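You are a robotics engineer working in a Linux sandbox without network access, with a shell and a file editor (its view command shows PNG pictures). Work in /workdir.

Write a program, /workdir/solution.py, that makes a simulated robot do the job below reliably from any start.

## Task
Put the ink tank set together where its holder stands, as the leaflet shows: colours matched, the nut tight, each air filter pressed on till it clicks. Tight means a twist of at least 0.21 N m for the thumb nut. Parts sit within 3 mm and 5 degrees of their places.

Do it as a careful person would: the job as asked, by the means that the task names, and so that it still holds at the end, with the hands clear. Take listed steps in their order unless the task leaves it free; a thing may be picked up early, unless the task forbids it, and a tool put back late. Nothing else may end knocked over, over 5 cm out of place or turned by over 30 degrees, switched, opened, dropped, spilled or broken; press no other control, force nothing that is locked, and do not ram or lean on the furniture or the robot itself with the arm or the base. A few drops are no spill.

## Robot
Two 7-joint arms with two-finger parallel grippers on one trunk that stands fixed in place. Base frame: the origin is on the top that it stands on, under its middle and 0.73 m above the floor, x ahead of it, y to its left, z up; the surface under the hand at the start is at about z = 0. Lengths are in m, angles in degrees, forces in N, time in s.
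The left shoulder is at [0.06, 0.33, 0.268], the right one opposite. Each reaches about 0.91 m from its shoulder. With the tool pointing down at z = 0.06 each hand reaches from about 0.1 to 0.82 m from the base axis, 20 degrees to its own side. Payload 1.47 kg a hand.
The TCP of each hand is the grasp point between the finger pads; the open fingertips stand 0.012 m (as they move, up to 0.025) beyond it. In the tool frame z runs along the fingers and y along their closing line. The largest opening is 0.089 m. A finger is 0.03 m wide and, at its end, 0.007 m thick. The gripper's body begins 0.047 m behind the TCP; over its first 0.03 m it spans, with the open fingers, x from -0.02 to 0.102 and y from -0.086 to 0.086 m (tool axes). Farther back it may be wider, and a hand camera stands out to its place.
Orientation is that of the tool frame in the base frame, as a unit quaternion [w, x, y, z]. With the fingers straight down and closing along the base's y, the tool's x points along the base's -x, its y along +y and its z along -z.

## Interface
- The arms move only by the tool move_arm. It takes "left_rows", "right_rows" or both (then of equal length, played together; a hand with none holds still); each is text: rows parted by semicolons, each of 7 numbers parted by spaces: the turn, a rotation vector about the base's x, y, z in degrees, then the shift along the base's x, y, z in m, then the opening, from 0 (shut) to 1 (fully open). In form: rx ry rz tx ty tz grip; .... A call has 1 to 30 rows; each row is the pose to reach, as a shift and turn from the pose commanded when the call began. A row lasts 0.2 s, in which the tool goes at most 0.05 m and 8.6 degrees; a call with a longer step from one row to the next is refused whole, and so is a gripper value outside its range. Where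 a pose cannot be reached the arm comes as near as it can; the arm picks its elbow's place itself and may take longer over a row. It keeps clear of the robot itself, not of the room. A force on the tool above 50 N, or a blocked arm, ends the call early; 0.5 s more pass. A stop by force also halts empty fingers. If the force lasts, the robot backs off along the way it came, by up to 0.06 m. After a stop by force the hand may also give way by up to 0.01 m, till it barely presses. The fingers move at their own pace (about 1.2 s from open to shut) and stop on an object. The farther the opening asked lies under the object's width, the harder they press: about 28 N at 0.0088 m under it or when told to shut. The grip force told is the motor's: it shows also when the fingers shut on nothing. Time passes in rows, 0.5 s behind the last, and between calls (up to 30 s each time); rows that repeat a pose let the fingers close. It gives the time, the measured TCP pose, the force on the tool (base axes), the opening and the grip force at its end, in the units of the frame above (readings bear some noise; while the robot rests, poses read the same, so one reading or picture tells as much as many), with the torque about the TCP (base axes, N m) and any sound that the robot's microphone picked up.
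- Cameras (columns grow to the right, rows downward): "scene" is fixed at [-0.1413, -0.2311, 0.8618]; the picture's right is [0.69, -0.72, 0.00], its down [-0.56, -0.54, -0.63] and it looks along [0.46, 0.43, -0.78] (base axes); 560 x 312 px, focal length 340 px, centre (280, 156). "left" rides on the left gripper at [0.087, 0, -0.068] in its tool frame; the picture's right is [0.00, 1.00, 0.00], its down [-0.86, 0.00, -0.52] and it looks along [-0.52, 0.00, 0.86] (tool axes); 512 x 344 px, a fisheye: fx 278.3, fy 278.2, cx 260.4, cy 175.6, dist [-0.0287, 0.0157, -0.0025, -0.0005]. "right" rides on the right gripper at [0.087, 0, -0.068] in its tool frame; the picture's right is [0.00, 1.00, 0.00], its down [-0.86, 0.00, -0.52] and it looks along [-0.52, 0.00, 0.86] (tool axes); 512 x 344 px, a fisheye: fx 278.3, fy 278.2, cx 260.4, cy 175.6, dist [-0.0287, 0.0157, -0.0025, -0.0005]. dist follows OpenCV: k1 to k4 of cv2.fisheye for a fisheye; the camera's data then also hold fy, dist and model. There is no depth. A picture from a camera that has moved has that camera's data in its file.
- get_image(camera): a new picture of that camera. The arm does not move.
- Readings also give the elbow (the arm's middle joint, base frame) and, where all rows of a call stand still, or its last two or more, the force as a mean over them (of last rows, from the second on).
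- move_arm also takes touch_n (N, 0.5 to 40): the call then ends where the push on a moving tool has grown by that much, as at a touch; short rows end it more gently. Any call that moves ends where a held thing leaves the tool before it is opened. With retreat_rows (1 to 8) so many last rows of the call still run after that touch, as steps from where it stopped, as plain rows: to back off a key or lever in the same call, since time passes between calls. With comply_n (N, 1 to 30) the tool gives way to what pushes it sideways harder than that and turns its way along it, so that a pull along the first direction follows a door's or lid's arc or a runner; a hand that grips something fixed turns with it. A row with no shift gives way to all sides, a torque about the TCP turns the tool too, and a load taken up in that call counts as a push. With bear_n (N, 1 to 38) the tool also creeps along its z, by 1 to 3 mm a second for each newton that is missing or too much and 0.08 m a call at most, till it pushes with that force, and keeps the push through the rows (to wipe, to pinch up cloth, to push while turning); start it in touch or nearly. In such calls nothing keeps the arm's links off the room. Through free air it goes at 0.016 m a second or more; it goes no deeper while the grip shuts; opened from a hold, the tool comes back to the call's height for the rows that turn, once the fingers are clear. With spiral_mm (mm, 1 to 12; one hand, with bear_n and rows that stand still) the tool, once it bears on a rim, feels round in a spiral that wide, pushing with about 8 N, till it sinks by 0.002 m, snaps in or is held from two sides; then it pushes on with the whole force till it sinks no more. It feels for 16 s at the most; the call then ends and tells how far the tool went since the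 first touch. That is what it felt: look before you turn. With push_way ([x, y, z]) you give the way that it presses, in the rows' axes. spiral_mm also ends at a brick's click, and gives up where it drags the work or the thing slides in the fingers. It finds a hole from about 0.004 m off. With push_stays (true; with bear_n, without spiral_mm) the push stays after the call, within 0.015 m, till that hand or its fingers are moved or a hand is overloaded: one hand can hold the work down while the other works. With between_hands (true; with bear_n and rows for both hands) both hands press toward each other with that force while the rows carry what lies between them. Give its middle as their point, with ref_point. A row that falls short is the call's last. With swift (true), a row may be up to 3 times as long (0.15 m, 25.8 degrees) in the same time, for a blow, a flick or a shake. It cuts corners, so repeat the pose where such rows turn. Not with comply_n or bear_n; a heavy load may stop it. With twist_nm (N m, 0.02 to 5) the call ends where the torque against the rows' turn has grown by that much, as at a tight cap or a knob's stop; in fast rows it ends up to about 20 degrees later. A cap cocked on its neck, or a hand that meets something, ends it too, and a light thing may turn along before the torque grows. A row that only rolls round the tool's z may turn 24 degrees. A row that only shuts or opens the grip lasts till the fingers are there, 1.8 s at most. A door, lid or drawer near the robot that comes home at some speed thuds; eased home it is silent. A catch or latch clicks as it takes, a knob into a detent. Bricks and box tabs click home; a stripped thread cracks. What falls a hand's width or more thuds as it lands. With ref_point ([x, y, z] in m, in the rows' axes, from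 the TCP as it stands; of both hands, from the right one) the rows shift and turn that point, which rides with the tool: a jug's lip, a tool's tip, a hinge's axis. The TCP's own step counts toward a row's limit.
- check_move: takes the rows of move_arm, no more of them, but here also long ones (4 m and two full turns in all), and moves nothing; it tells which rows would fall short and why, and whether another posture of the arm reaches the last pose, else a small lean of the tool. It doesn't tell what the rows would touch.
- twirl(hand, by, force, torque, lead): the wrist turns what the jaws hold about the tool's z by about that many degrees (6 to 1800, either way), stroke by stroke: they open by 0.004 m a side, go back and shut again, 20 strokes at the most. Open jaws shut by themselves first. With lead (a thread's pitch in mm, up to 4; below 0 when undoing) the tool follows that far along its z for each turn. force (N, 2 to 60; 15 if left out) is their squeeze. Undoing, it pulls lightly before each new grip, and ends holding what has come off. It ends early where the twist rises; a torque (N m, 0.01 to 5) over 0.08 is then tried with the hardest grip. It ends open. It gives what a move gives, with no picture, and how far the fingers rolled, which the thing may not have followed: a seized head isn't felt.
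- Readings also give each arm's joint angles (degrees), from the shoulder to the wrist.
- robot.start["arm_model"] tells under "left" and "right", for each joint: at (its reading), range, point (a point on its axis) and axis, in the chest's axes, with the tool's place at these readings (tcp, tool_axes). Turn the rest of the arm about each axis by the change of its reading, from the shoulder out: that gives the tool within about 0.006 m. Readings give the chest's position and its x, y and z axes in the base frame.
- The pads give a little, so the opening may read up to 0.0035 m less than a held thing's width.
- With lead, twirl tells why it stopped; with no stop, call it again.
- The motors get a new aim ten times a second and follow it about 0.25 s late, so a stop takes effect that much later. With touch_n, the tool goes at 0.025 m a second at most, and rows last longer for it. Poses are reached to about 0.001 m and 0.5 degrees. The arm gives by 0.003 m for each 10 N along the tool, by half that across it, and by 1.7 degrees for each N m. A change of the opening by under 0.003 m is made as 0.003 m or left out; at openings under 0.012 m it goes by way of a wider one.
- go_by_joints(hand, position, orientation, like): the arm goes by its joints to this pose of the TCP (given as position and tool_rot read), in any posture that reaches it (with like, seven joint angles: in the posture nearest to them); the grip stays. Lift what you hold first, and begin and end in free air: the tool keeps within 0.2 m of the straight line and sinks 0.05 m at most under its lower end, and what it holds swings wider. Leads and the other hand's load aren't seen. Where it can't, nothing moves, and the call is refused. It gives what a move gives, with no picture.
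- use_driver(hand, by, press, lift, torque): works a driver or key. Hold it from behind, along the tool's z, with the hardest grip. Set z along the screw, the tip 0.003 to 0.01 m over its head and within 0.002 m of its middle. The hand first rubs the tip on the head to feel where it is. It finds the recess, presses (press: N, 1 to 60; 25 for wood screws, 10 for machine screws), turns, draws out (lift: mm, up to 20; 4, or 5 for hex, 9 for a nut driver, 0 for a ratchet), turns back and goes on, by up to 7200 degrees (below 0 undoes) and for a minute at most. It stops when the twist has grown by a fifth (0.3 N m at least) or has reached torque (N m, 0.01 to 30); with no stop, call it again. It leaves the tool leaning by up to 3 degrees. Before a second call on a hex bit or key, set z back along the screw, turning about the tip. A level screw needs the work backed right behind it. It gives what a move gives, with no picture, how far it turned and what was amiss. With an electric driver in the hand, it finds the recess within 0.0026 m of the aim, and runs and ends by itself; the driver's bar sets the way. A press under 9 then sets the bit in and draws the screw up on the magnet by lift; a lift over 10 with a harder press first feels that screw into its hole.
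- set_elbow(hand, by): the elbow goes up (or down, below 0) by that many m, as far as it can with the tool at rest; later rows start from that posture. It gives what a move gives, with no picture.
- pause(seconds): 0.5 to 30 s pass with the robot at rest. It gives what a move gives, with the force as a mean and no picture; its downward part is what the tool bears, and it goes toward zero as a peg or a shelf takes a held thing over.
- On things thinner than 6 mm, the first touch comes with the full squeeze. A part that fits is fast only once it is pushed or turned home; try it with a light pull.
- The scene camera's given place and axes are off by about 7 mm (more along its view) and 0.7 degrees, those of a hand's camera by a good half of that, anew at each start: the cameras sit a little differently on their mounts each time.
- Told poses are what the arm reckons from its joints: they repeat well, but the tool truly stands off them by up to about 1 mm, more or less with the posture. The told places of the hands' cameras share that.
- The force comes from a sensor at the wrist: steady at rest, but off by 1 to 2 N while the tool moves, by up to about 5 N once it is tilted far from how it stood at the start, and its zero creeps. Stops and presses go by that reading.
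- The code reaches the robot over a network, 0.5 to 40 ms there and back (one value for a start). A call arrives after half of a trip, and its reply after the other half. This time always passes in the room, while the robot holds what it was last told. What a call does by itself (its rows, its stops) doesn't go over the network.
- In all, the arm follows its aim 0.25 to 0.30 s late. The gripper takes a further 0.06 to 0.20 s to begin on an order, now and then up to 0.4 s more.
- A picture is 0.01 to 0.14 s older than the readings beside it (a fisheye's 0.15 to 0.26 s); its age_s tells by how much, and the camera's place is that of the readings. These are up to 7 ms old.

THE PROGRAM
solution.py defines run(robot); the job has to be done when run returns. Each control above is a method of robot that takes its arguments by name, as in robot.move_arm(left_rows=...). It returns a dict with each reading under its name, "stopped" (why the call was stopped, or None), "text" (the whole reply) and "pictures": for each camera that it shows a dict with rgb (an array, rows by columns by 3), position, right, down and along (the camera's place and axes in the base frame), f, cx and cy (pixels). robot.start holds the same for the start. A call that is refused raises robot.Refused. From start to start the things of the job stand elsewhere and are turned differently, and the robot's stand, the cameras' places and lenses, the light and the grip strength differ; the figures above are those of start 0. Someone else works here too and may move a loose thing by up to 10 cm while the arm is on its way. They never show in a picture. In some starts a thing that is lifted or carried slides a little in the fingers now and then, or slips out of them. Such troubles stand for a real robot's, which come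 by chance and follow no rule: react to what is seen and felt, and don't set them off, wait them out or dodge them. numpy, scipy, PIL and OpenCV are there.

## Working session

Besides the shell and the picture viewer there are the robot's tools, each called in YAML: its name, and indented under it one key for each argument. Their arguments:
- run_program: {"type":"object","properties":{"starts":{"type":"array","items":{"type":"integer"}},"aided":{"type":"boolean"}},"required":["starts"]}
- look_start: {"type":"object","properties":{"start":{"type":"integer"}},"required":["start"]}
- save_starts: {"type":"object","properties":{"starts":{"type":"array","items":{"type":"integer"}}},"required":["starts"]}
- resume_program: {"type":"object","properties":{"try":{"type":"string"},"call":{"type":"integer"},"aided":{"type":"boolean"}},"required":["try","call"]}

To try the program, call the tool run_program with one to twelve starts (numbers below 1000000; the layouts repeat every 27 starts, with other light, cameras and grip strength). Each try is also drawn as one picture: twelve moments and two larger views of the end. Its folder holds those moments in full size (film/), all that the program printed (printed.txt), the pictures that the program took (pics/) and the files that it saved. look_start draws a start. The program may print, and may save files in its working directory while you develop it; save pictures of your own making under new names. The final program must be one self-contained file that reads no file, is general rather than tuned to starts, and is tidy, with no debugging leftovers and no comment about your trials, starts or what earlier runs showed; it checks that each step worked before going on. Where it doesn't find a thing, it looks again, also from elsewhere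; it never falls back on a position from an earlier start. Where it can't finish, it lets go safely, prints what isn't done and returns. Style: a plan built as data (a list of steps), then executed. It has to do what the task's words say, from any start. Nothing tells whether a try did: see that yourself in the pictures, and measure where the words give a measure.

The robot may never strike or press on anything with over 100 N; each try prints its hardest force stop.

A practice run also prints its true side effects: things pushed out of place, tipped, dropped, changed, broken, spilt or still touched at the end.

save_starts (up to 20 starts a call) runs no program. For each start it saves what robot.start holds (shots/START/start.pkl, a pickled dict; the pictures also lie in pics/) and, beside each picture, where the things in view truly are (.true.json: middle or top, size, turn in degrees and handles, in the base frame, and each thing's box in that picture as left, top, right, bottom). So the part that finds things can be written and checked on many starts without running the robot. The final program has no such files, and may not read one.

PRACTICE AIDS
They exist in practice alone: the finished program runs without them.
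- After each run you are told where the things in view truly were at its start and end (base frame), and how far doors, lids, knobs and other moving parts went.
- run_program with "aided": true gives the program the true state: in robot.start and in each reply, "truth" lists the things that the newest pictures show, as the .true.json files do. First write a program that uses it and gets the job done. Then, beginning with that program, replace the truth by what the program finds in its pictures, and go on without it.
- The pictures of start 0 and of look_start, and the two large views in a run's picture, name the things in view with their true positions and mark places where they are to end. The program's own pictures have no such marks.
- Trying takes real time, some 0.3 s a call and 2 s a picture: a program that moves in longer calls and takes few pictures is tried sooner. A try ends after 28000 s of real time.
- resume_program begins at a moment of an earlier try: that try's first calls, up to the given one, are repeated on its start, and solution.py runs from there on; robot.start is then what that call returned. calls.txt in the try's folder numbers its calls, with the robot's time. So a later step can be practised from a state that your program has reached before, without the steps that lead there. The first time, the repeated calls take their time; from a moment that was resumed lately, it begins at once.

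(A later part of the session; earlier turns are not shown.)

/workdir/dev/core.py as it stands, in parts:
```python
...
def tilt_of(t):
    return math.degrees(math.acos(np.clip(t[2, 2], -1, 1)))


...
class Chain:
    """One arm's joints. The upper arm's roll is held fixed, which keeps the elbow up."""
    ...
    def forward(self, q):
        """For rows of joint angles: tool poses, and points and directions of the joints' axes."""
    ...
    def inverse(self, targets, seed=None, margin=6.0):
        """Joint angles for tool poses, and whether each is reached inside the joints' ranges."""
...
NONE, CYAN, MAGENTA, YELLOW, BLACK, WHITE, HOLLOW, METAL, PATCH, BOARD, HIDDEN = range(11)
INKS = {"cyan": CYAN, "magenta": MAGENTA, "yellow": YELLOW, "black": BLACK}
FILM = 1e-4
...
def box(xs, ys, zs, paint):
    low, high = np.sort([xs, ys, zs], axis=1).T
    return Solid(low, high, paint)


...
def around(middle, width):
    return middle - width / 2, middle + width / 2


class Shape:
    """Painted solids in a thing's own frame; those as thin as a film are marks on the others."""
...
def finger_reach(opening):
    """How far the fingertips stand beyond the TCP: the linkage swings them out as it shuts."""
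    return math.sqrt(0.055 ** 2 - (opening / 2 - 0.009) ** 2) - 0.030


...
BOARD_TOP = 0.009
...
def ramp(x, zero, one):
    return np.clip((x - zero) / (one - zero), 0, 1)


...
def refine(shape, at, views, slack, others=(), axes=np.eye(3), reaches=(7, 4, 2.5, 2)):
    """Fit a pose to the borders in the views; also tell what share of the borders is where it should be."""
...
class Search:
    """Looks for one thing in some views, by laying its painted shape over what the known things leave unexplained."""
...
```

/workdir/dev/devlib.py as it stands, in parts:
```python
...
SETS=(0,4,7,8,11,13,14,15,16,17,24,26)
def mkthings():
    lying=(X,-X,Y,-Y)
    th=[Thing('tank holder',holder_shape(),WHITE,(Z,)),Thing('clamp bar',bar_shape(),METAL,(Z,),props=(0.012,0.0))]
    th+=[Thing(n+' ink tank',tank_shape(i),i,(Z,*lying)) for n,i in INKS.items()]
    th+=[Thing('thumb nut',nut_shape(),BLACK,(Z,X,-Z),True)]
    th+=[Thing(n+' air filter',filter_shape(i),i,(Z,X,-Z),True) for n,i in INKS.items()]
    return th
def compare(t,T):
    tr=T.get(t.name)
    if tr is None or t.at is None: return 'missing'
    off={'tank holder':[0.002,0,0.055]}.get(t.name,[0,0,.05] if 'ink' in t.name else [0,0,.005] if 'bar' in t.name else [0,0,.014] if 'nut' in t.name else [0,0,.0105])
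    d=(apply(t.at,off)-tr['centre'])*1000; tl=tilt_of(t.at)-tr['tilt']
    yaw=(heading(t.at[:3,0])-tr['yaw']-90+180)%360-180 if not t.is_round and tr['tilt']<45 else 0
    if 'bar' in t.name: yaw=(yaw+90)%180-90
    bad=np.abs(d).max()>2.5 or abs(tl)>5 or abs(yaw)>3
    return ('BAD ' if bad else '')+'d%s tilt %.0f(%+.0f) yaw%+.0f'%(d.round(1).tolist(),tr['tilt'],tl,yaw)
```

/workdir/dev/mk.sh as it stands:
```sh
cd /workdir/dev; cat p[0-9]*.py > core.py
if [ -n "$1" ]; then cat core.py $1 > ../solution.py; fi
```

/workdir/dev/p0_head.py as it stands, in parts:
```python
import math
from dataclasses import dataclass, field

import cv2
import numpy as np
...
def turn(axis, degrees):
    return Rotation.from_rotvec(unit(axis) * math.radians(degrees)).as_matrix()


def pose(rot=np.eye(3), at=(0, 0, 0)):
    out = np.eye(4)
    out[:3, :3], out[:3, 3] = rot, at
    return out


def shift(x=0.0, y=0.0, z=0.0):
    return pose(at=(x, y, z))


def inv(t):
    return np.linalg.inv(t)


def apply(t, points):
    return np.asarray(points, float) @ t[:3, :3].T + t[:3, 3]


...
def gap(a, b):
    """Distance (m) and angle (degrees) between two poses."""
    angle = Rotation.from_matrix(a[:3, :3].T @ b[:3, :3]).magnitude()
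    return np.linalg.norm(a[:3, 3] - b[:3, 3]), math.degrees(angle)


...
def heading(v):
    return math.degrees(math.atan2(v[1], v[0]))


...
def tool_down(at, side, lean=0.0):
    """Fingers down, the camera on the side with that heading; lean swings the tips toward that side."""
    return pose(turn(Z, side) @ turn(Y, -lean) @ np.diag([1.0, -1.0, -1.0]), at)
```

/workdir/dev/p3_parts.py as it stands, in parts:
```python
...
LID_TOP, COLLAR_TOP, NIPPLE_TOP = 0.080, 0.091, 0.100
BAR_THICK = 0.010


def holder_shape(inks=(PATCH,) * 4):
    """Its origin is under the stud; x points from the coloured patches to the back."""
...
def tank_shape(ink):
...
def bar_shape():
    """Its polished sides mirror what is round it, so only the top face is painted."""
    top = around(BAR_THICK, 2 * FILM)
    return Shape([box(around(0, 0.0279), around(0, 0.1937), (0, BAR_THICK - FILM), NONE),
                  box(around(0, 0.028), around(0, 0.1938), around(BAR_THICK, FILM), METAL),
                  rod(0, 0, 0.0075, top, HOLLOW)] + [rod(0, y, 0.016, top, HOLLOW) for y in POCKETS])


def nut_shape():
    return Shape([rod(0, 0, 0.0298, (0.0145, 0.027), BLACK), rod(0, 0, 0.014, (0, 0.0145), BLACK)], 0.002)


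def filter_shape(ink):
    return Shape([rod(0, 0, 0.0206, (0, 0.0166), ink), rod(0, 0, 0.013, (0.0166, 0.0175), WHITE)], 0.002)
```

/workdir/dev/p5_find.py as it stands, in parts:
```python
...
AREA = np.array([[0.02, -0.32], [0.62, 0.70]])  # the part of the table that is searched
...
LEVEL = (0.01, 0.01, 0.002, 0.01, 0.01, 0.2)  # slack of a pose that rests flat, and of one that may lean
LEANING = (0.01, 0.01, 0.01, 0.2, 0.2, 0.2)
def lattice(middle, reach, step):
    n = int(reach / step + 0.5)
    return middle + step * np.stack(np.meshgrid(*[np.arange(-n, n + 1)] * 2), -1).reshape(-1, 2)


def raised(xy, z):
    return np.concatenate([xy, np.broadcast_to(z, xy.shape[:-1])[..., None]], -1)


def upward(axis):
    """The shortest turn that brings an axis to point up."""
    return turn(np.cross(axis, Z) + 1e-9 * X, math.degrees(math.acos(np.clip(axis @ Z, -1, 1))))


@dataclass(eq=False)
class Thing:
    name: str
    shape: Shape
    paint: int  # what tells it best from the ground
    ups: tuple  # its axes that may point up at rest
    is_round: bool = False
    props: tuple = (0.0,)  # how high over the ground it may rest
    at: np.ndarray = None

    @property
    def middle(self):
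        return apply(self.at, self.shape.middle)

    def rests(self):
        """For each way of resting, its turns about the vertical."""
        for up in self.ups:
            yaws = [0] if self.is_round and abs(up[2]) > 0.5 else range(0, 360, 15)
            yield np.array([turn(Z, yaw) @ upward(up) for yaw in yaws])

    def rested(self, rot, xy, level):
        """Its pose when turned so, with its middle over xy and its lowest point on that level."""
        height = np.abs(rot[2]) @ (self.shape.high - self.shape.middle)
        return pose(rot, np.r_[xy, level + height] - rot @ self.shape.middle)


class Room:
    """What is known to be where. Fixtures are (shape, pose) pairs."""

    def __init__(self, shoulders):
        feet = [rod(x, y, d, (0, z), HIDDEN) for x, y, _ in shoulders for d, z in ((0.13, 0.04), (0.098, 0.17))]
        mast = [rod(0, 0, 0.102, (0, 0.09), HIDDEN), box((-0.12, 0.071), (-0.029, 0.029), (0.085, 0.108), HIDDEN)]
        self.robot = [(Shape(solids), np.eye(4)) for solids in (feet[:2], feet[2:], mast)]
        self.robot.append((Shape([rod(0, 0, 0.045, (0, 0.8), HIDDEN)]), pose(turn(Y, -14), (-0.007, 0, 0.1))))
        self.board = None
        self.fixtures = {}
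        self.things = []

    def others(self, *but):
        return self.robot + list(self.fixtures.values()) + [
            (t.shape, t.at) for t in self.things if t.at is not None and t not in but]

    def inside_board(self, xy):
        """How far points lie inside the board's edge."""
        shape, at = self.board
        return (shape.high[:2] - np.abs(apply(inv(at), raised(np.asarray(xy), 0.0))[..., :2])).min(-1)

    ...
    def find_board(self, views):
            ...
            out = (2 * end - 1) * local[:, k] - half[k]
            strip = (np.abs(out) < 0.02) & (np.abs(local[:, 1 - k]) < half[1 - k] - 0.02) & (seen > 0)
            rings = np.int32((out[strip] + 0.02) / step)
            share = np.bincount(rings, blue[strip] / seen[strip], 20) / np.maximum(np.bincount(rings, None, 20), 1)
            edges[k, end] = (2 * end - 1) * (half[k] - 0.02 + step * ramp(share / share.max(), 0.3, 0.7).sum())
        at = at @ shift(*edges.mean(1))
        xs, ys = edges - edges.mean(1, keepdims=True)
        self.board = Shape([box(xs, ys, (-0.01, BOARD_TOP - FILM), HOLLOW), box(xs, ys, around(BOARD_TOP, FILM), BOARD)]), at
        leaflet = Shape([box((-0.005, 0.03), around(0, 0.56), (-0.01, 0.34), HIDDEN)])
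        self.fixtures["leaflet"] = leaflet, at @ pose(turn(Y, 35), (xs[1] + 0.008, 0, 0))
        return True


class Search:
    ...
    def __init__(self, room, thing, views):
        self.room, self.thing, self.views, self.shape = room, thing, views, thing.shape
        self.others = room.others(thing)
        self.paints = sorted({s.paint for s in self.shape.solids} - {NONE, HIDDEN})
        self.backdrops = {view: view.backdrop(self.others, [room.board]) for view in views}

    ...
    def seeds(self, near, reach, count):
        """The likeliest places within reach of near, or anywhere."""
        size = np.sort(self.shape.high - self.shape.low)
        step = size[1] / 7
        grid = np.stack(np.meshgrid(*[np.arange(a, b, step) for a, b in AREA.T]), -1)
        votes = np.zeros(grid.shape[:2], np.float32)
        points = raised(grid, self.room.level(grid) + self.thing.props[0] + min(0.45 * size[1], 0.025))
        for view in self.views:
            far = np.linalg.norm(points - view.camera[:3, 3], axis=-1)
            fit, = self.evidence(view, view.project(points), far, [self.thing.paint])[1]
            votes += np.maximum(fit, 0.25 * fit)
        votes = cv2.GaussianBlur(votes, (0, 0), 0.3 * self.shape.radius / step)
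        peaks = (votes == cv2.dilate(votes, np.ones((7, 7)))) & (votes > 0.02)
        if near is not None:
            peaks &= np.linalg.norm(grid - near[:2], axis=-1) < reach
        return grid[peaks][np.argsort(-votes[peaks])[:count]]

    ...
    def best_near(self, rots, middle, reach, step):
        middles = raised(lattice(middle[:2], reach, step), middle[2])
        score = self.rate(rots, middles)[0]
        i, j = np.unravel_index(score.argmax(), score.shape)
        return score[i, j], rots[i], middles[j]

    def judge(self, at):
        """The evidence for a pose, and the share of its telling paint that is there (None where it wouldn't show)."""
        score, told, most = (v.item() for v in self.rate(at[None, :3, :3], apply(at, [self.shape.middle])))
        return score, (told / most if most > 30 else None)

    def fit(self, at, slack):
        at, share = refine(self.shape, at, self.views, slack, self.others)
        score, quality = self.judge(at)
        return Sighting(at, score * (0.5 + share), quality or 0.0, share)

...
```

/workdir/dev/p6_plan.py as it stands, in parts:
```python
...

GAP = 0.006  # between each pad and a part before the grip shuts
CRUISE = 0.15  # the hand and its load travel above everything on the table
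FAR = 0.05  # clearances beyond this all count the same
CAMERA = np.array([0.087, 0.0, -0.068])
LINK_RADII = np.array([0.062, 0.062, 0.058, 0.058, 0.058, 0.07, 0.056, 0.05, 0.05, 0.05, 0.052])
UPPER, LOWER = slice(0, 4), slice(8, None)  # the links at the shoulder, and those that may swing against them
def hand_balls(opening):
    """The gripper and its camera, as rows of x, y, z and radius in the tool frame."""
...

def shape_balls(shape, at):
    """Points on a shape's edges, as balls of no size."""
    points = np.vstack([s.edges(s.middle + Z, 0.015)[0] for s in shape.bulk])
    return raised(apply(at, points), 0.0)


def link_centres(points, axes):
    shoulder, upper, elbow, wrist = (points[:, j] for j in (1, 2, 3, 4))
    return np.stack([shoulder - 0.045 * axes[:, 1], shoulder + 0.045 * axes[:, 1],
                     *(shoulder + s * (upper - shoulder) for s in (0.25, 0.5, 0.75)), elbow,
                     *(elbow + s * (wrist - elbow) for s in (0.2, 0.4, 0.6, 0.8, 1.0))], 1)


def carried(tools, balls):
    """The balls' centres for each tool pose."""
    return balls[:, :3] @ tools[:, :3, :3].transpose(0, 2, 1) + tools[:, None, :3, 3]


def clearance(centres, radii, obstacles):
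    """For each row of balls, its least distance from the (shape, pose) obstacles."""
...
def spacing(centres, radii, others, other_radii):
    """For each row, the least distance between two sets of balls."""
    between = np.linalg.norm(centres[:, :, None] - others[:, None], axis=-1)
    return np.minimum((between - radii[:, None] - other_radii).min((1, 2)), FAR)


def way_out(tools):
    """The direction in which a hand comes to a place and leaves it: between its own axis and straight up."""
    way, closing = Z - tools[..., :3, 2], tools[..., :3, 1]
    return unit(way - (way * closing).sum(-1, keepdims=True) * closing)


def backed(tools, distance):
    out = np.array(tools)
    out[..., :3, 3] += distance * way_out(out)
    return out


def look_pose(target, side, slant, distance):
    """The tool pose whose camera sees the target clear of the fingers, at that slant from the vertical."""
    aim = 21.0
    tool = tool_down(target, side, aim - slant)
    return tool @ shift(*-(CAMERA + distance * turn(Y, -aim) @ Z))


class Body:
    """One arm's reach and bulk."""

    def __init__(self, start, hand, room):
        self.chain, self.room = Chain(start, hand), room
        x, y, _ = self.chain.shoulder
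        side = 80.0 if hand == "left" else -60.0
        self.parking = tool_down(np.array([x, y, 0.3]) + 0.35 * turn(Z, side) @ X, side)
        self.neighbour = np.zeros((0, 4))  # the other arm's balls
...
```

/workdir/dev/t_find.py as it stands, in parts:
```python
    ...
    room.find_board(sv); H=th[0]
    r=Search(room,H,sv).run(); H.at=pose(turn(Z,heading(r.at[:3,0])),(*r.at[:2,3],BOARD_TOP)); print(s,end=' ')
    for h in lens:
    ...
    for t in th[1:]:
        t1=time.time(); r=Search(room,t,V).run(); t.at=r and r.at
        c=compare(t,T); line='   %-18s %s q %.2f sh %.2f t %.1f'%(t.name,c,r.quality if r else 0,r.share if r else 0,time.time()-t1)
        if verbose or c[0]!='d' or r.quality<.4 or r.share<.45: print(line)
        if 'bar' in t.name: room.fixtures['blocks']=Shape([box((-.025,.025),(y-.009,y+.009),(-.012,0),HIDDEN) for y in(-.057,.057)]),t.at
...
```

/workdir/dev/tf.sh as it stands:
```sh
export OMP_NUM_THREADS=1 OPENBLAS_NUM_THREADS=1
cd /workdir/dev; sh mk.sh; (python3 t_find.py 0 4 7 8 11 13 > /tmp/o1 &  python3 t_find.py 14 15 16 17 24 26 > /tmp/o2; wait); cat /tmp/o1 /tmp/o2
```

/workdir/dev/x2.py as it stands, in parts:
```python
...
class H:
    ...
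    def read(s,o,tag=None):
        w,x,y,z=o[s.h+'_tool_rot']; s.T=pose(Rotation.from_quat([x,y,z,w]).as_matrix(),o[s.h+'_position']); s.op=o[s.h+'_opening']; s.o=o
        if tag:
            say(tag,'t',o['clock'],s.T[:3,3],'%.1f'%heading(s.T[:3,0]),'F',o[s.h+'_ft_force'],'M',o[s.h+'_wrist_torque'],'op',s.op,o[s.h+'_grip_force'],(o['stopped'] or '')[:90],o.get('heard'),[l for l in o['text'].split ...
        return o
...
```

```bash
cd /workdir/dev; python3 - <<'E'
import re
s=open('p5_find.py').read()
a=s.index('@dataclass(eq=False)\nclass Thing'); b=s.index('class Room:')
s=s[:a]+'''@dataclass(eq=False)
class Thing:
    name: str
    shape: Shape
    paint: int  # what tells it best from the ground
    ups: tuple = (Z,)  # its axes that may point up at rest
    spins: tuple = (0,)  # the turns about its own z that leave it the same
    holds: tuple = ()
    props: tuple = (0.0,)  # how high over the ground it may rest
    at: np.ndarray = None

    @property
    def is_round(self):
        return len(self.spins) > 2

    @property
    def middle(self):
        return apply(self.at, self.shape.middle)

    def twins(self, at):
        """The poses in which it is the same as in this one; of a round thing's, the first has a level x."""
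        level = heading((at[2, 1], -at[2, 0])) if self.is_round and abs(at[2, 2]) < 0.99 else 0
        return np.array([at @ pose(turn(Z, level + spin)) for spin in self.spins])

    def rested(self, rot, xy, level):
        """Its pose when turned so, with its middle over xy and its lowest point on that level."""
        height = np.abs(rot[2]) @ (self.shape.high - self.shape.middle)
        return pose(rot, np.r_[xy, level + height] - rot @ self.shape.middle)


'''+s[b:]
s=s.replace('''@dataclass(eq=False)
class Thing:''','''def attitudes(up):
    """All round, the turns that bring an axis to point up."""
    return np.array([turn(Z, yaw) @ upward(up) for yaw in range(0, 360, 15)])


@dataclass(eq=False)
class Thing:''')
s=s.replace('''        self.board = None
''','''        self.ground = [(Shape([box((-1, 1), (-1, 1), (-0.1, 0), WHITE)]), np.eye(4))]  # what fingertips have to shun
        self.board = None
''')
s=s.replace('''        leaflet = Shape(''','''        self.ground[1:] = [(Shape([box(xs + [-0.002, 0.002], ys + [-0.002, 0.002], (-0.1, BOARD_TOP), BOARD)]), at)]
        leaflet = Shape(''')
a=s.index('    def fit(self, at, slack):')
s=s[:a]+'''    def fit(self, start, slack):
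        at, share = refine(self.shape, start, self.views, slack, self.others)
        score, quality = self.judge(at)
        return Sighting(at, score * (0.5 + share), quality or 0.0, share)

    def fit_flat(self, rot, xy, level):
        """Fit it as resting on a level; a pose that comes out nearly so is laid quite flat."""
        thing, shape = self.thing, self.shape
        rots = np.array([turn(Z, yaw) @ rot for yaw in (0, -3, 3, -6, 6, -10, 10)])
        _, rot, middle = self.best_near(rots, apply(thing.rested(rot, xy, level), shape.middle), 1.4 * self.step, self.step / 3)
        seen = self.fit(thing.rested(rot, middle[:2], level), LEVEL)
        yaw = Rotation.from_matrix(seen.at[:3, :3] @ rot.T).as_rotvec(degrees=True)[2]
        flat = thing.rested(turn(Z, yaw) @ rot, apply(seen.at, shape.middle)[:2], level)
        if np.less(gap(flat, seen.at), (0.003, 5)).all():
            seen.at = flat
        return seen

    def rough(self, xy):
        """For each way of resting near a place: the evidence, the best turn and place, and the height of its prop."""
        found = []
        for up, prop in product(self.thing.ups, self.thing.props):
            rots = attitudes(up)[:1 if self.thing.is_round and abs(up[2]) > 0.5 else None]
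            middle = apply(self.thing.rested(rots[0], xy, self.room.level(xy) + prop), self.shape.middle)
            found.append((*self.best_near(rots, middle, 5 * self.step, self.step), prop))
        return sorted(found, key=lambda f: -f[0])

    def exact(self, rough):
        """The best sighting that comes of the rough ones at a place."""
        sightings = []
        for score, rot, middle, prop in rough[:3]:
            if score > 0.7 * rough[0][0]:
                levels = set(self.room.level(lattice(middle[:2], 0.02, 0.02)))
                sightings += [self.fit_flat(rot, middle[:2], level + prop) for level in levels]
        best = max(sightings, key=lambda s: s.merit)
        if best.share < 0.6 and len(self.views) > 1 and not self.thing.is_round:
            pivot, flat = shift(*apply(best.at, self.shape.middle)), best.at
            for axis in X, -X, Y, -Y:
                leaning = self.fit(pivot @ pose(turn(axis, 12)) @ inv(pivot) @ flat, LEANING)
                if leaning.merit > 1.05 * best.merit:
                    best = leaning
        return best

    def run(self, near=None, reach=0.0):
        """The sightings of the thing, the most convincing first."""
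        places = [self.rough(xy) for xy in self.seeds(near, reach, 4)]
        bar = 0.3 * max([place[0][0] for place in places] + [0])
        sightings = [self.exact(place) for place in places if place[0][0] > bar]
        return sorted((s for s in sightings if s.quality > 0.1), key=lambda s: -s.share - 0.5 * s.quality)


@dataclass
class Sighting:
    at: np.ndarray
    merit: float
    quality: float  # the share of its telling paint that is there
    share: float  # the share of its borders that is there

    @property
    def sure(self):
        return self.share > 0.45 and self.quality > 0.2
'''
s=s.replace('''        self.others = room.others(thing)
''','''        self.size = np.median(self.shape.high - self.shape.low)
        self.step = self.size / 7
        self.others = room.others(thing)
''')
s=s.replace('''        size = np.sort(self.shape.high - self.shape.low)
        step = size[1] / 7
        grid = np.stack(np.meshgrid(*[np.arange(a, b, step) for a, b in AREA.T]), -1)
''','''        grid = np.stack(np.meshgrid(*[np.arange(a, b, self.step) for a, b in AREA.T]), -1)
''').replace('min(0.45 * size[1], 0.025)','min(0.45 * self.size, 0.025)').replace('0.3 * self.shape.radius / step)','0.3 * self.shape.radius / self.step)')
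open('p5_find.py','w').write(s)

s=open('p0_head.py').read()
s=s.replace('from dataclasses import dataclass, field\n','from dataclasses import dataclass\nfrom itertools import permutations, product\n')
open('p0_head.py','w').write(s)

s=open('p6_plan.py').read()
a=s.index('class Body:')
s=s[:a]+'''def aloft(tool, balls):
    """The pose on the way out of this one where the hand and its load are at cruising height."""
    lowest = (apply(tool, balls[:, :3])[:, 2] - balls[:, 3]).min()
    return backed(tool, max(0.0, CRUISE - lowest) / way_out(tool)[2])


class Body:
    """One arm's reach and bulk."""

    def __init__(self, start, hand, room):
        self.chain, self.room = Chain(start, hand), room
        self.parking = self.outstretched(70.0 if hand == "left" else -40.0)
        self.neighbour = np.zeros((0, 4))  # the other arm's balls
        self.refused = []  # tool poses that turned out not to work

    def outstretched(self, side):
        return tool_down(raised(self.chain.shoulder[:2], 0.3) + 0.35 * turn(Z, side) @ X, side)

    def balls(self, joints):
        """The whole arm as the other arm has to shun it."""
        tools, points, axes = self.chain.forward(joints)
        hand = bulky(hand_balls(WIDEST))
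        return np.vstack([np.c_[link_centres(points, axes)[0], LINK_RADII + 0.02],
                          np.c_[carried(tools, hand)[0], hand[:, 3] + 0.02]])

    def room_at(self, joints, hand, obstacles):
        """For rows of joint angles: the clearance from the obstacles, that from the robot, and the lowest point."""
        tools, points, axes = self.chain.forward(joints)
        links = link_centres(points, axes)
        centres = np.concatenate([links[:, 2:], carried(tools, hand)], 1)
        radii = np.r_[LINK_RADII[2:], hand[:, 3]]
        lower, lower_radii = centres[:, LOWER.start - 2:], radii[LOWER.start - 2:]
        own = np.min([clearance(centres, radii, self.room.robot[2:]),
                      clearance(lower, lower_radii, self.room.robot[:2]),
                      spacing(lower, lower_radii, links[:, UPPER], LINK_RADII[UPPER]),
                      spacing(centres, radii, self.neighbour[None, :, :3], self.neighbour[:, 3])], 0)
        return clearance(centres, radii, obstacles), own, (centres[..., 2] - radii).min(1)

    def ease(self, tools, hand, obstacles, lifts=(0.0,)):
        """How easily the arm takes these poses and the ways out of them (-inf where it can't)."""
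        merit, joints = np.full(len(tools), 9.0), None
        for lift in lifts:
            joints, reached = self.chain.inverse(backed(tools, lift), joints)
            things, own, lowest = self.room_at(joints, bulky(hand), obstacles)
            play = np.minimum(joints - self.chain.low, self.chain.high - joints).min(1)
            here = 2 * ramp(own, 0, 0.04) + ramp(things, 0, 0.02) + 0.7 * ramp(play, 6, 25)
            merit = np.minimum(merit, np.where(reached & (own > 0.003) & (things > 0.002) & (lowest > 0), here, -np.inf))
        for bad in self.refused:
            near = np.linalg.norm(tools[:, :3, 3] - bad[:3, 3], axis=1) < 0.02
            merit[near & (np.einsum("nij,ij->n", tools[:, :3, :3], bad[:3, :3]) > 2.85)] = -np.inf
        return merit

    def appraise(self, tools, width, obstacles, lifted=None):
        """How good poses are for taking or leaving a part (-inf where they won't do); lifted are its points."""
        shape, tools = tools.shape[:-2], tools.reshape(-1, 4, 4)
        merit = np.where(tools[:, 2, 2] < -0.3, 1.5 * -tools[:, 2, 2], -np.inf)
        wide, shut = hand_balls(width + 2 * GAP), hand_balls(width)
        things, ground = np.full((2, len(tools)), FAR)

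        def probe(least, balls, lift, solids, limit):
            live = np.flatnonzero(np.isfinite(merit))
            least[live] = np.minimum(least[live], clearance(carried(backed(tools[live], lift), balls), balls[:, 3], solids))
            merit[least < limit] = -np.inf

        for balls in shut, wide:
            probe(ground, balls, 0, self.room.ground, 0.0004)
        for lift in 0, 0.012, 0.03, 0.06, 0.1:
            probe(things, wide, lift, obstacles + self.room.robot, 0.002)
        merit += 3 * ramp(things, 0, 0.012) + 2 * ramp(ground, 0, 0.003)
        live = np.flatnonzero(np.isfinite(merit))
        if len(live):
            merit[live] += self.ease(tools[live], wide, obstacles, (0.0, 0.09, 0.18))
            for lift in () if lifted is None else (0.015, 0.04, 0.08):
                points = lifted + lift * way_out(tools[live])[:, None]
                merit[live[clearance(points, np.zeros(len(lifted)), obstacles + self.room.robot) < -0.002]] = -np.inf
        return merit.reshape(shape)

    def vantage(self, target, side, slant, distance, hand, obstacles):
        """The pose nearest to the one wished for from which the camera sees the target, or None."""
        changes = np.array(list(product(range(-60, 61, 15), range(-30, 21, 10), (0, 0.03, 0.06, 0.1, 0.15))))
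        tools = np.array([look_pose(target, side + a, slant + b, distance + c) for a, b, c in changes])
        merit = self.ease(tools, hand, obstacles) - np.abs(changes) @ (0.015, 0.03, 12)
        merit[(carried(tools, hand)[..., 2] - hand[:, 3]).min(1) < CRUISE] = -np.inf
        eyes = apply_each(tools, CAMERA)
        sight = target + np.linspace(0.15, 0.9, 16)[:, None] * (eyes - target)[:, None]
        merit += 3 * ramp(clearance(sight, np.zeros(16), obstacles + self.room.robot), 0, 0.015)
        return tools[merit.argmax()] if np.isfinite(merit.max()) else None

    def route(self, joints, tool, hand, obstacles):
        """Postures that lead from these joints to the tool pose through free air, or None."""
        (goal,), (reached,) = self.chain.inverse(tool)
        ends = np.array([joints, goal])
        higher, there = self.chain.inverse(shift(z=0.08) @ self.chain.forward(ends)[0], ends)
        hubs = np.tile(self.chain.inverse(self.outstretched(0.0))[0], (2, 1))
        hubs[:, 0], hubs[:, 6] = 0.6 * ends[:, 0], ends[:, 6]
        best, most = None, 0.0
        for way in [], higher[there], hubs[:1], hubs[1:], hubs, [*higher[:1][there[:1]], *hubs, *higher[1:][there[1:]]]:
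            path = [joints, *way, goal]
            samples = np.vstack([np.linspace(a, b, 30) for a, b in zip(path, path[1:])])
            things, own, lowest = self.room_at(samples, hand, obstacles)
            spare = min(things.min() - min(0.02, things[0], things[-1]), own.min() - min(0.02, own[0], own[-1]),
                        lowest.min() - min(CRUISE - 0.015, lowest[0]), 0.0)
            merit = 0.012 + spare - 0.0005 * len(way)
            if reached and merit > most:
                best, most = path[1:], merit
        return best


# ---------------------------------------------------------------- choosing a grip

@dataclass
class Hold:
    """A way to have a part between the pads."""
    closing: np.ndarray  # the part's axis along which the fingers close
    width: float
    height: float  # of the point on the part's middle line that comes between the pads
    fits: bool = False  # whether the part can be fitted from this hold, with the fingers along its axis

    def grips(self, shape, fitting):
        """The part's poses in the tool frame, and how firm each is."""
        swings = [0] if fitting else range(0, 360, 10)
        asides = [0] if fitting else [0, -0.005, 0.005, -0.01, 0.01]
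        tools, firmness = [], []
        for swing, flip, depth, aside in product(swings, (1, -1), (0.006, 0.002), asides):
            along, across = turn(self.closing, swing) @ -Z, flip * self.closing
            tools.append(pose(np.array([np.cross(across, along), across, along]).T, self.height * Z)
                         @ shift(aside, 0, depth - finger_reach(self.width)))
            firmness.append(250 * (depth - 0.006) - 70 * abs(aside))
        tools, hand = np.array(tools), bulky(hand_balls(self.width + 2 * GAP))
        free = clearance(carried(tools, hand), hand[:, 3], [(shape, np.eye(4))]) > 0.003
        return inv(tools[free]), np.array(firmness)[free]


@dataclass
class Move:
    """How to take a part, and which of its axes points up where it is put down (None: it goes to its seat)."""
    merit: float
    width: float
    held: np.ndarray
    take: np.ndarray
    up: np.ndarray


def free_spots(body, thing):
    """A few places on the board with much room round them, well within reach."""
    room = body.room
    spots = lattice(room.board[1][:2, 3], 0.4, 0.02)
    spots = spots[room.inside_board(spots) > 0.015 + thing.shape.radius / 2]
    spare = clearance(raised(spots, 0.025)[:, None], np.array([0.07]), room.obstacles(thing) + room.robot) + 0.07
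    merit = spare - 0.3 * np.abs(np.linalg.norm(spots - body.chain.shoulder[:2], axis=1) - 0.38)
    merit[spare < thing.shape.radius * 0.8 + 0.01] = -np.inf
    chosen = []
    while len(chosen) < 6 and np.isfinite(merit.max()):
        chosen.append(spots[merit.argmax()])
        merit[np.linalg.norm(spots - chosen[-1], axis=1) < 0.08] = -np.inf
    return chosen


def resting_places(body, thing, up):
    """Poses in which the part may be put down with that axis up."""
    return np.reshape([thing.rested(rot, spot, BOARD_TOP) for spot in free_spots(body, thing) for rot in attitudes(up)],
                      (-1, 4, 4))


def best_move(body, thing, places, up):
    """The best way for this arm to bring the part to one of the places, or None."""
    obstacles, lifted = body.room.obstacles(thing), shape_balls(thing.shape, thing.at)[:, :3]
    best, most = None, -np.inf
    for hold in thing.holds:
        if len(places) and (hold.fits or up is not None):
            grips, firmness = hold.grips(thing.shape, up is None)
            first = places[0] @ inv(grips)
            usable = (first[:, 2, 2] < -0.3) & (np.abs(first[:, 2, 1]) < 0.1)
            grips, firmness, first = grips[usable], firmness[usable], first[usable]
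            takes = thing.twins(thing.at) @ inv(grips)[:, None]
            taking = body.appraise(takes, hold.width, obstacles, lifted) + firmness[:, None]
            balls = hand_balls(hold.width)
            lowest = (carried(first, balls)[..., 2] - balls[:, 3]).min(1, initial=1.0) - BOARD_TOP
            promise = np.where(lowest > 0.0004, taking.max(1) + 2 * ramp(lowest, 0, 0.003) - 1.5 * first[:, 2, 2], -np.inf)
            for k in np.argsort(-promise)[:min(10, np.isfinite(promise).sum())]:
                merit = taking[k].max() + body.appraise(places @ inv(grips[k]), hold.width, obstacles).max()
                if merit > most:
                    best, most = Move(taking[k].max(), hold.width, grips[k], takes[k, taking[k].argmax()], up), merit
    return best


def choose_move(bodies, thing, seat):
    """The arm and the move that take the part to its seat, or else to where it is easier to take from."""
    upright = thing.at[2, 2]
    aims = [(0.0, None)] + [(2.5 if up[2] > 0.5 else 4.0 if up[2] > upright + 0.5 else 9.0, up)
                            for up in thing.ups if up[2] > upright - 0.5]
    options = sorted(((cost + 2.0 * k, k, up) for cost, up in aims for k in range(len(bodies))), key=lambda o: o[0])
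    best, most = None, -np.inf
    for cost, k, up in options:
        if most < BEST_MERIT - cost:
            places = thing.twins(seat) if up is None else resting_places(bodies[k], thing, up)
            move = best_move(bodies[k], thing, places, up)
            if move and move.merit - cost > most:
                best, most = (k, move), move.merit - cost
    return best
'''
s=s.replace('''GAP = 0.006''','''WIDEST = 0.0888
GAP = 0.006''').replace('''CAMERA = np.array''','''BEST_MERIT = 10.2  # of a pose with the fingers straight down and room all round
CAMERA = np.array''')
s=s.replace('''def shape_balls(''','''def bulky(balls):
    return balls[balls[:, 3] > 0]


def shape_balls(''')
s=s.replace("return np.minimum((between - radii[:, None] - other_radii).min((1, 2)), FAR)","return (between - radii[:, None] - other_radii).min((1, 2), initial=FAR)")
s=s.replace("eyes = apply_each(tools, CAMERA)","eyes = tools[:, :3, :3] @ CAMERA + tools[:, :3, 3]")
open('p6_plan.py','w').write(s)

s=open('p5_find.py').read()
s=s.replace('''    def others(self, *but):
        return self.robot + list(self.fixtures.values()) + [
            (t.shape, t.at) for t in self.things if t.at is not None and t not in but]
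''','''    def obstacles(self, *but):
        return list(self.fixtures.values()) + [(t.shape, t.at) for t in self.things if t.at is not None and t not in but]

    def others(self, *but):
        return self.robot + self.obstacles(*but)
''')
open('p5_find.py','w').write(s)
E
python3 - <<'E'
import json,pickle
for s in range(27):
    T=json.load(open(f'/workdir/shots/{s}/pics/000_scene.true.json'))['things']
    st=pickle.load(open(f'/workdir/shots/{s}/start.pkl','rb'))
    odd=[(t['name'],t['centre'],t['yaw'],t['tilt'],t['foot_top_z']) for t in T if t['tilt']>2 and t['name']!='leaflet']
    print(s,len(T),[round(v,2) for v in st['left_position']+st['right_position']],odd)
E
```

```text
0 13 [0.42, 0.34, 0.28, 0.52, 0.01, 0.28] [('black ink tank', [0.305, 0.611, 0.017], 105.0, 90, [0.0, 0.034])]
1 13 [0.23, 0.69, 0.27, 0.46, 0.0, 0.36] []
2 13 [0.41, 0.49, 0.26, 0.46, 0.01, 0.37] []
3 13 [0.44, 0.4, 0.28, 0.46, -0.05, 0.34] []
4 13 [0.42, 0.48, 0.36, 0.39, -0.05, 0.33] [('cyan air filter', [0.289, -0.209, 0.01], 3.0, 90, [-0.002, 0.022])]
5 13 [0.41, 0.44, 0.32, 0.46, 0.01, 0.34] [('black air filter', [0.341, -0.217, 0.01], 172.0, 90, [-0.002, 0.022])]
6 13 [0.42, 0.32, 0.27, 0.39, -0.04, 0.29] [('cyan air filter', [0.279, -0.255, 0.01], -33.0, 88, [-0.004, 0.025])]
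7 13 [0.45, 0.44, 0.32, 0.46, -0.05, 0.34] [('yellow air filter', [0.133, -0.062, 0.01], 106.0, 88, [-0.004, 0.025])]
8 13 [0.35, 0.4, 0.37, 0.39, 0.05, 0.33] [('thumb nut', [0.166, -0.054, 0.015], 90.0, 94, [-0.006, 0.036])]
9 13 [0.43, 0.47, 0.29, 0.49, -0.0, 0.32] []
10 13 [0.38, 0.27, 0.33, 0.46, -0.08, 0.27] []
11 13 [0.13, 0.73, 0.27, 0.39, -0.04, 0.28] [('black ink tank', [0.114, 0.563, 0.025], 63.0, 90, [0.0, 0.05])]
12 12 [0.24, 0.69, 0.33, 0.55, -0.07, 0.27] []
13 13 [0.37, 0.37, 0.32, 0.39, -0.05, 0.28] [('yellow air filter', [0.143, -0.036, 0.01], 176.0, 88, [-0.004, 0.025]), ('thumb nut', [0.11, 0.235, 0.014], 82.0, 180, [0.0, 0.028])]
14 13 [0.42, 0.5, 0.35, 0.46, 0.02, 0.33] [('magenta ink tank', [0.12, 0.462, 0.017], -126.0, 90, [0.0, 0.034])]
15 13 [0.4, 0.23, 0.33, 0.38, -0.07, 0.31] [('black ink tank', [0.168, 0.428, 0.056], -56.0, 17, [0.0, 0.113])]
16 13 [0.49, 0.41, 0.28, 0.46, -0.0, 0.31] [('black ink tank', [0.274, 0.605, 0.017], 132.0, 90, [0.0, 0.034])]
17 13 [0.07, 0.73, 0.37, 0.46, 0.01, 0.29] [('magenta ink tank', [0.065, 0.439, 0.025], 99.0, 90, [0.0, 0.05])]
18 13 [0.21, 0.7, 0.35, 0.46, 0.06, 0.26] [('magenta ink tank', [0.124, 0.47, 0.017], 7.0, 90, [0.0, 0.034]), ('cyan air filter', [0.287, -0.208, 0.01], -1.0, 90, [-0.002, 0.022])]
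19 13 [0.49, 0.42, 0.32, 0.46, -0.04, 0.35] [('cyan air filter', [0.281, -0.217, 0.01], -180.0, 90, [-0.002, 0.022])]
20 13 [0.43, 0.49, 0.3, 0.46, -0.02, 0.3] []
21 13 [0.39, 0.36, 0.34, 0.39, -0.06, 0.29] []
22 13 [0.44, 0.36, 0.29, 0.46, -0.02, 0.32] []
23 13 [0.38, 0.46, 0.33, 0.46, 0.02, 0.33] [('yellow ink tank', [0.398, 0.609, 0.017], 59.0, 90, [0.0, 0.034])]
24 13 [0.37, 0.28, 0.32, 0.39, -0.06, 0.32] [('black ink tank', [0.118, 0.481, 0.017], -32.0, 90, [0.0, 0.034])]
25 13 [0.36, 0.29, 0.33, 0.39, -0.04, 0.3] []
26 13 [0.39, 0.33, 0.36, 0.46, -0.06, 0.26] []
```

```bash
cd /workdir/dev; cat > p7_things.py <<'E'


# ---------------------------------------------------------------- the things of the job

def make_things():
    """The holder and its parts by name, in the order in which they are best told from each other."""
    round_ups, all_round = (Z, Y, -Z), tuple(range(0, 360, 15))
    tank_holds = (Hold(X, 0.05, 0.058, True), Hold(X, 0.05, 0.04), Hold(X, 0.05, 0.07),
                  Hold(Y, 0.034, 0.04), Hold(Y, 0.034, 0.058), Hold(Y, 0.034, 0.07))
    bar_holds = (Hold(X, 0.028, 0.003, True), Hold(X, 0.028, 0.008, True))
    nut_holds = (Hold(X, 0.03, 0.021, True),)
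    filter_holds = (Hold(X, 0.021, 0.009, True), Hold(X, 0.021, 0.013))
    things = [Thing("holder", holder_shape(), WHITE),
              Thing("clamp bar", bar_shape(), METAL, (Z,), (0, 180), bar_holds, (BLOCK_HEIGHT, 0.0)),
              *(Thing(f"{name} tank", tank_shape(ink), ink, (Z, X, -X, Y, -Y), (0,), tank_holds)
                for name, ink in INKS.items()),
              Thing("thumb nut", nut_shape(), BLACK, round_ups, all_round, nut_holds),
              *(Thing(f"{name} filter", filter_shape(ink), ink, round_ups, all_round, filter_holds)
                for name, ink in INKS.items())]
    return {thing.name: thing for thing in things}
E
python3 - <<'E'
s=open('/workdir/dev/p3_parts.py').read()
s=s.replace("BAR_THICK = 0.010\n","BAR_THICK, BLOCK_HEIGHT = 0.010, 0.012\n")
s=s.replace('''def nut_shape():''','''def blocks_shape():
    """The two blocks that the bar lies on, in its frame."""
    return Shape([box(around(0, 0.05), around(y, 0.018), (-BLOCK_HEIGHT, -FILM), HIDDEN) for y in (-0.057, 0.057)])


def nut_shape():''')
open('/workdir/dev/p3_parts.py','w').write(s)
s=open('/workdir/dev/devlib.py').read()
a=s.index('def mkthings'); b=s.index('def compare')
s=s[:a]+'''def mkthings(): return list(make_things().values())
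def tname(n): return {'holder':'tank holder'}.get(n,n.replace(' tank',' ink tank').replace(' filter',' air filter'))
'''+s[b:]
s=s.replace("tr=T.get(t.name)","tr=T.get(tname(t.name))").replace("{'tank holder':[0.002,0,0.055]}.get(t.name,[0,0,.05] if 'ink' in t.name","{'holder':[0.002,0,0.055]}.get(t.name,[0,0,.05] if 'tank' in t.name")
open('/workdir/dev/devlib.py','w').write(s)
s=open('/workdir/dev/t_find.py').read()
s=s.replace("r=Search(room,H,sv).run();","r=Search(room,H,sv).run()[0];").replace("r=Search(room,t,V).run(); t.at=r and r.at","rs=Search(room,t,V).run(); r=rs[0] if rs else None; t.at=r and r.at")
s=s.replace("r.share if r else 0,time.time()-t1)","r.share if r else 0,time.time()-t1)+str([(round(x.quality,2),round(x.share,2)) for x in rs[1:]]).replace('np.float64','')")
s=s.replace("or r.share<.45: print(line)","or r.share<.45 or tilt_of(t.at)>5: print(line,'' if r is None or tilt_of(t.at)<5 else ('Z %.0f X %.0f xz %.1f yz %.1f truth %.0f'%(heading(t.at[:3,2]),heading(t.at[:3,0]),t.at[2,0],t.at[2,1],T[tname(t.name)]['yaw'])))")
open('/workdir/dev/t_find.py','w').write(s)
E
sh tf.sh
```

```text
0 0.93 0.66 0.87 0.65 d[-0.0, 0.5, -0.0] tilt 0(+0) yaw-0 board [356.6 178.4] [169.3 369.6] 0.00 t 2.9
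   black tank         d[-1.3, 2.1, -0.4] tilt 90(-0) yaw+0 q 0.69 sh 0.73 t 2.3[] Z 73 X -17 xz 0.0 yz -1.0 truth 105
   cyan filter        d[0.9, 1.8, -0.5] tilt 0(+0) yaw+0 q 0.30 sh 0.56 t 1.6[] 
4 0.68 0.92 0.90 0.66 d[-0.2, -0.7, 0.0] tilt 0(+0) yaw-0 board [354.6 175.6] [169.4 368.7] -0.34 t 2.8
   magenta tank       BAD d[0.4, -0.6, -0.0] tilt 0(+0) yaw+6 q 0.91 sh 0.73 t 1.2[] 
   cyan filter        BAD d[-4.4, 4.0, 3.4] tilt 90(-0) yaw+0 q 0.67 sh 0.60 t 1.9[] Z -171 X -81 xz 0.0 yz 1.0 truth 3
7 0.92 0.70 0.88 0.66 d[0.6, 0.3, -0.0] tilt 0(+0) yaw+0 board [356.1 176.2] [169.8 369.5] 0.00 t 2.7
   black tank         BAD d[-3.5, 4.7, -7.8] tilt 0(+10) yaw+44 q 0.61 sh 0.31 t 5.9[(0.22, (0.1))] Z 119 X -46 xz 0.2 yz -0.0 truth -180
   cyan filter        BAD d[2.7, 1.2, -0.5] tilt 0(+0) yaw+0 q 0.43 sh 0.62 t 1.8[] 
   yellow filter      d[1.8, 0.7, 0.3] tilt 88(+2) yaw+0 q 0.66 sh 0.61 t 1.0[] Z 12 X 102 xz 0.0 yz 1.0 truth 106
8 0.89 0.67 0.89 0.66 d[-0.9, 0.2, 0.0] tilt 0(+0) yaw-0 board [355.8 177.1] [169.6 367.4] 0.00 t 2.7
   thumb nut          d[-0.1, 0.6, -0.1] tilt 94(-4) yaw+0 q 0.79 sh 0.67 t 1.8[] Z -175 X -85 xz 0.0 yz 1.0 truth 90
   cyan filter        d[-0.9, 0.8, -0.5] tilt 0(+0) yaw+0 q 0.30 sh 0.73 t 1.9[(0.34, 0.0), (0.28, 0.0)] 
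   yellow filter      d[-1.0, 0.3, -0.5] tilt 0(+0) yaw+0 q 0.31 sh 0.53 t 1.0[] 
11 0.70 0.93 0.87 0.65 d[0.2, -0.6, 0.0] tilt 0(+0) yaw+0 board [356.8 177. ] [169.4 368.7] 0.00 t 2.8
   black tank         d[-0.4, 0.1, -0.3] tilt 90(-0) yaw+0 q 0.72 sh 0.64 t 2.6[] Z 155 X -115 xz -1.0 yz 0.0 truth 63
   cyan filter        d[1.5, -0.4, -0.5] tilt 0(+0) yaw+0 q 0.32 sh 0.79 t 1.0[] 
13 0.69 0.92 0.91 0.65 d[-0.4, 0.7, 0.0] tilt 0(+0) yaw-0 board [355.  177.2] [169.7 368.6] 0.00 t 2.9
   thumb nut          d[-0.9, 1.2, -1.0] tilt 180(-0) yaw+0 q 0.96 sh 0.96 t 1.6[] Z -78 X 12 xz 0.0 yz 0.0 truth 82
   yellow filter      d[-1.2, 0.2, 0.3] tilt 88(+2) yaw+0 q 0.61 sh 0.71 t 1.1[] Z 87 X 177 xz 0.0 yz 1.0 truth 176
14 0.66 0.90 0.92 0.65 d[-0.6, -0.7, 0.0] tilt 0(+0) yaw+0 board [354.5 175.7] [169.7 368.4] -0.18 t 3.0
   magenta tank       d[-2.0, 0.9, -0.4] tilt 90(-0) yaw+0 q 0.68 sh 0.44 t 1.8[] Z -129 X 141 xz 0.0 yz -1.0 truth -126
15 0.67 0.91 0.86 0.64 d[-0.1, 0.3, 0.0] tilt 0(+0) yaw-0 board [356.  177.3] [169.5 368.7] 0.00 t 2.8
   black tank         BAD d[-11.0, 26.0, -31.9] tilt 17(+67) yaw+5 q 0.77 sh 0.40 t 5.1[(0.28, (0.18))] Z 130 X 39 xz 0.2 yz -1.0 truth -56
   cyan filter        d[-0.1, 0.1, -0.5] tilt 0(+0) yaw+0 q 0.36 sh 0.84 t 1.6[] 
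   yellow filter      d[-0.6, -0.5, -0.5] tilt 0(+0) yaw+0 q 0.25 sh 0.62 t 0.9[] 
16 0.90 0.68 0.90 0.65 d[0.6, 0.5, -0.0] tilt 0(+0) yaw-0 board [355.6 176.7] [169.2 368.1] -0.24 t 2.7
   black tank         d[-0.1, 1.4, -0.4] tilt 90(-0) yaw+0 q 0.80 sh 0.61 t 2.4[] Z 129 X 39 xz 0.0 yz -1.0 truth 132
17 0.91 0.68 0.91 0.66 d[-0.5, 0.0, 0.0] tilt 0(+0) yaw+0 board [305.7 176.6] [169.7 368.6] 0.00 t 2.7
   magenta tank       BAD d[-2.8, 0.7, -0.3] tilt 90(-0) yaw+0 q 0.90 sh 0.62 t 1.2[] Z -171 X -81 xz -1.0 yz 0.0 truth 99
   black tank         BAD d[-164.6, -205.0, -42.4] tilt 0(+90) yaw+103 q 0.85 sh 0.30 t 5.8[(0.56, (0.33))] Z 116 X 26 xz 0.0 yz -1.0 truth -167
   yellow filter      d[-0.0, 0.3, -0.5] tilt 0(+0) yaw+0 q 0.36 sh 0.71 t 1.1[] 
   black filter       d[-0.1, 0.1, -0.5] tilt 0(+0) yaw+0 q 0.38 sh 0.87 t 4.0[(0.5, (0.56)), (0.82, (0.33)), (0.35, (0.32))] 
24 0.65 0.92 0.88 0.65 d[-0.2, 0.1, -0.0] tilt 0(+0) yaw-0 board [355.5 176.5] [169.5 367.3] 0.00 t 2.7
   black tank         d[-0.5, 1.3, -0.4] tilt 90(-0) yaw+0 q 0.58 sh 0.75 t 2.8[] Z 146 X -124 xz 0.0 yz 1.0 truth -32
   yellow filter      d[-1.1, 0.7, -0.5] tilt 0(+0) yaw+0 q 0.23 sh 0.57 t 1.1[] 
26 0.91 0.68 0.87 0.63 d[0.1, -0.3, 0.0] tilt 0(+0) yaw-0 board [355.4 173.8] [169.4 369.9] 0.00 t 2.9
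   black filter       d[0.3, -1.2, -0.5] tilt 0(+0) yaw+0 q 0.34 sh 0.97 t 2.8[(0.33, (0.23)), (0.2, (0.13))] 
```

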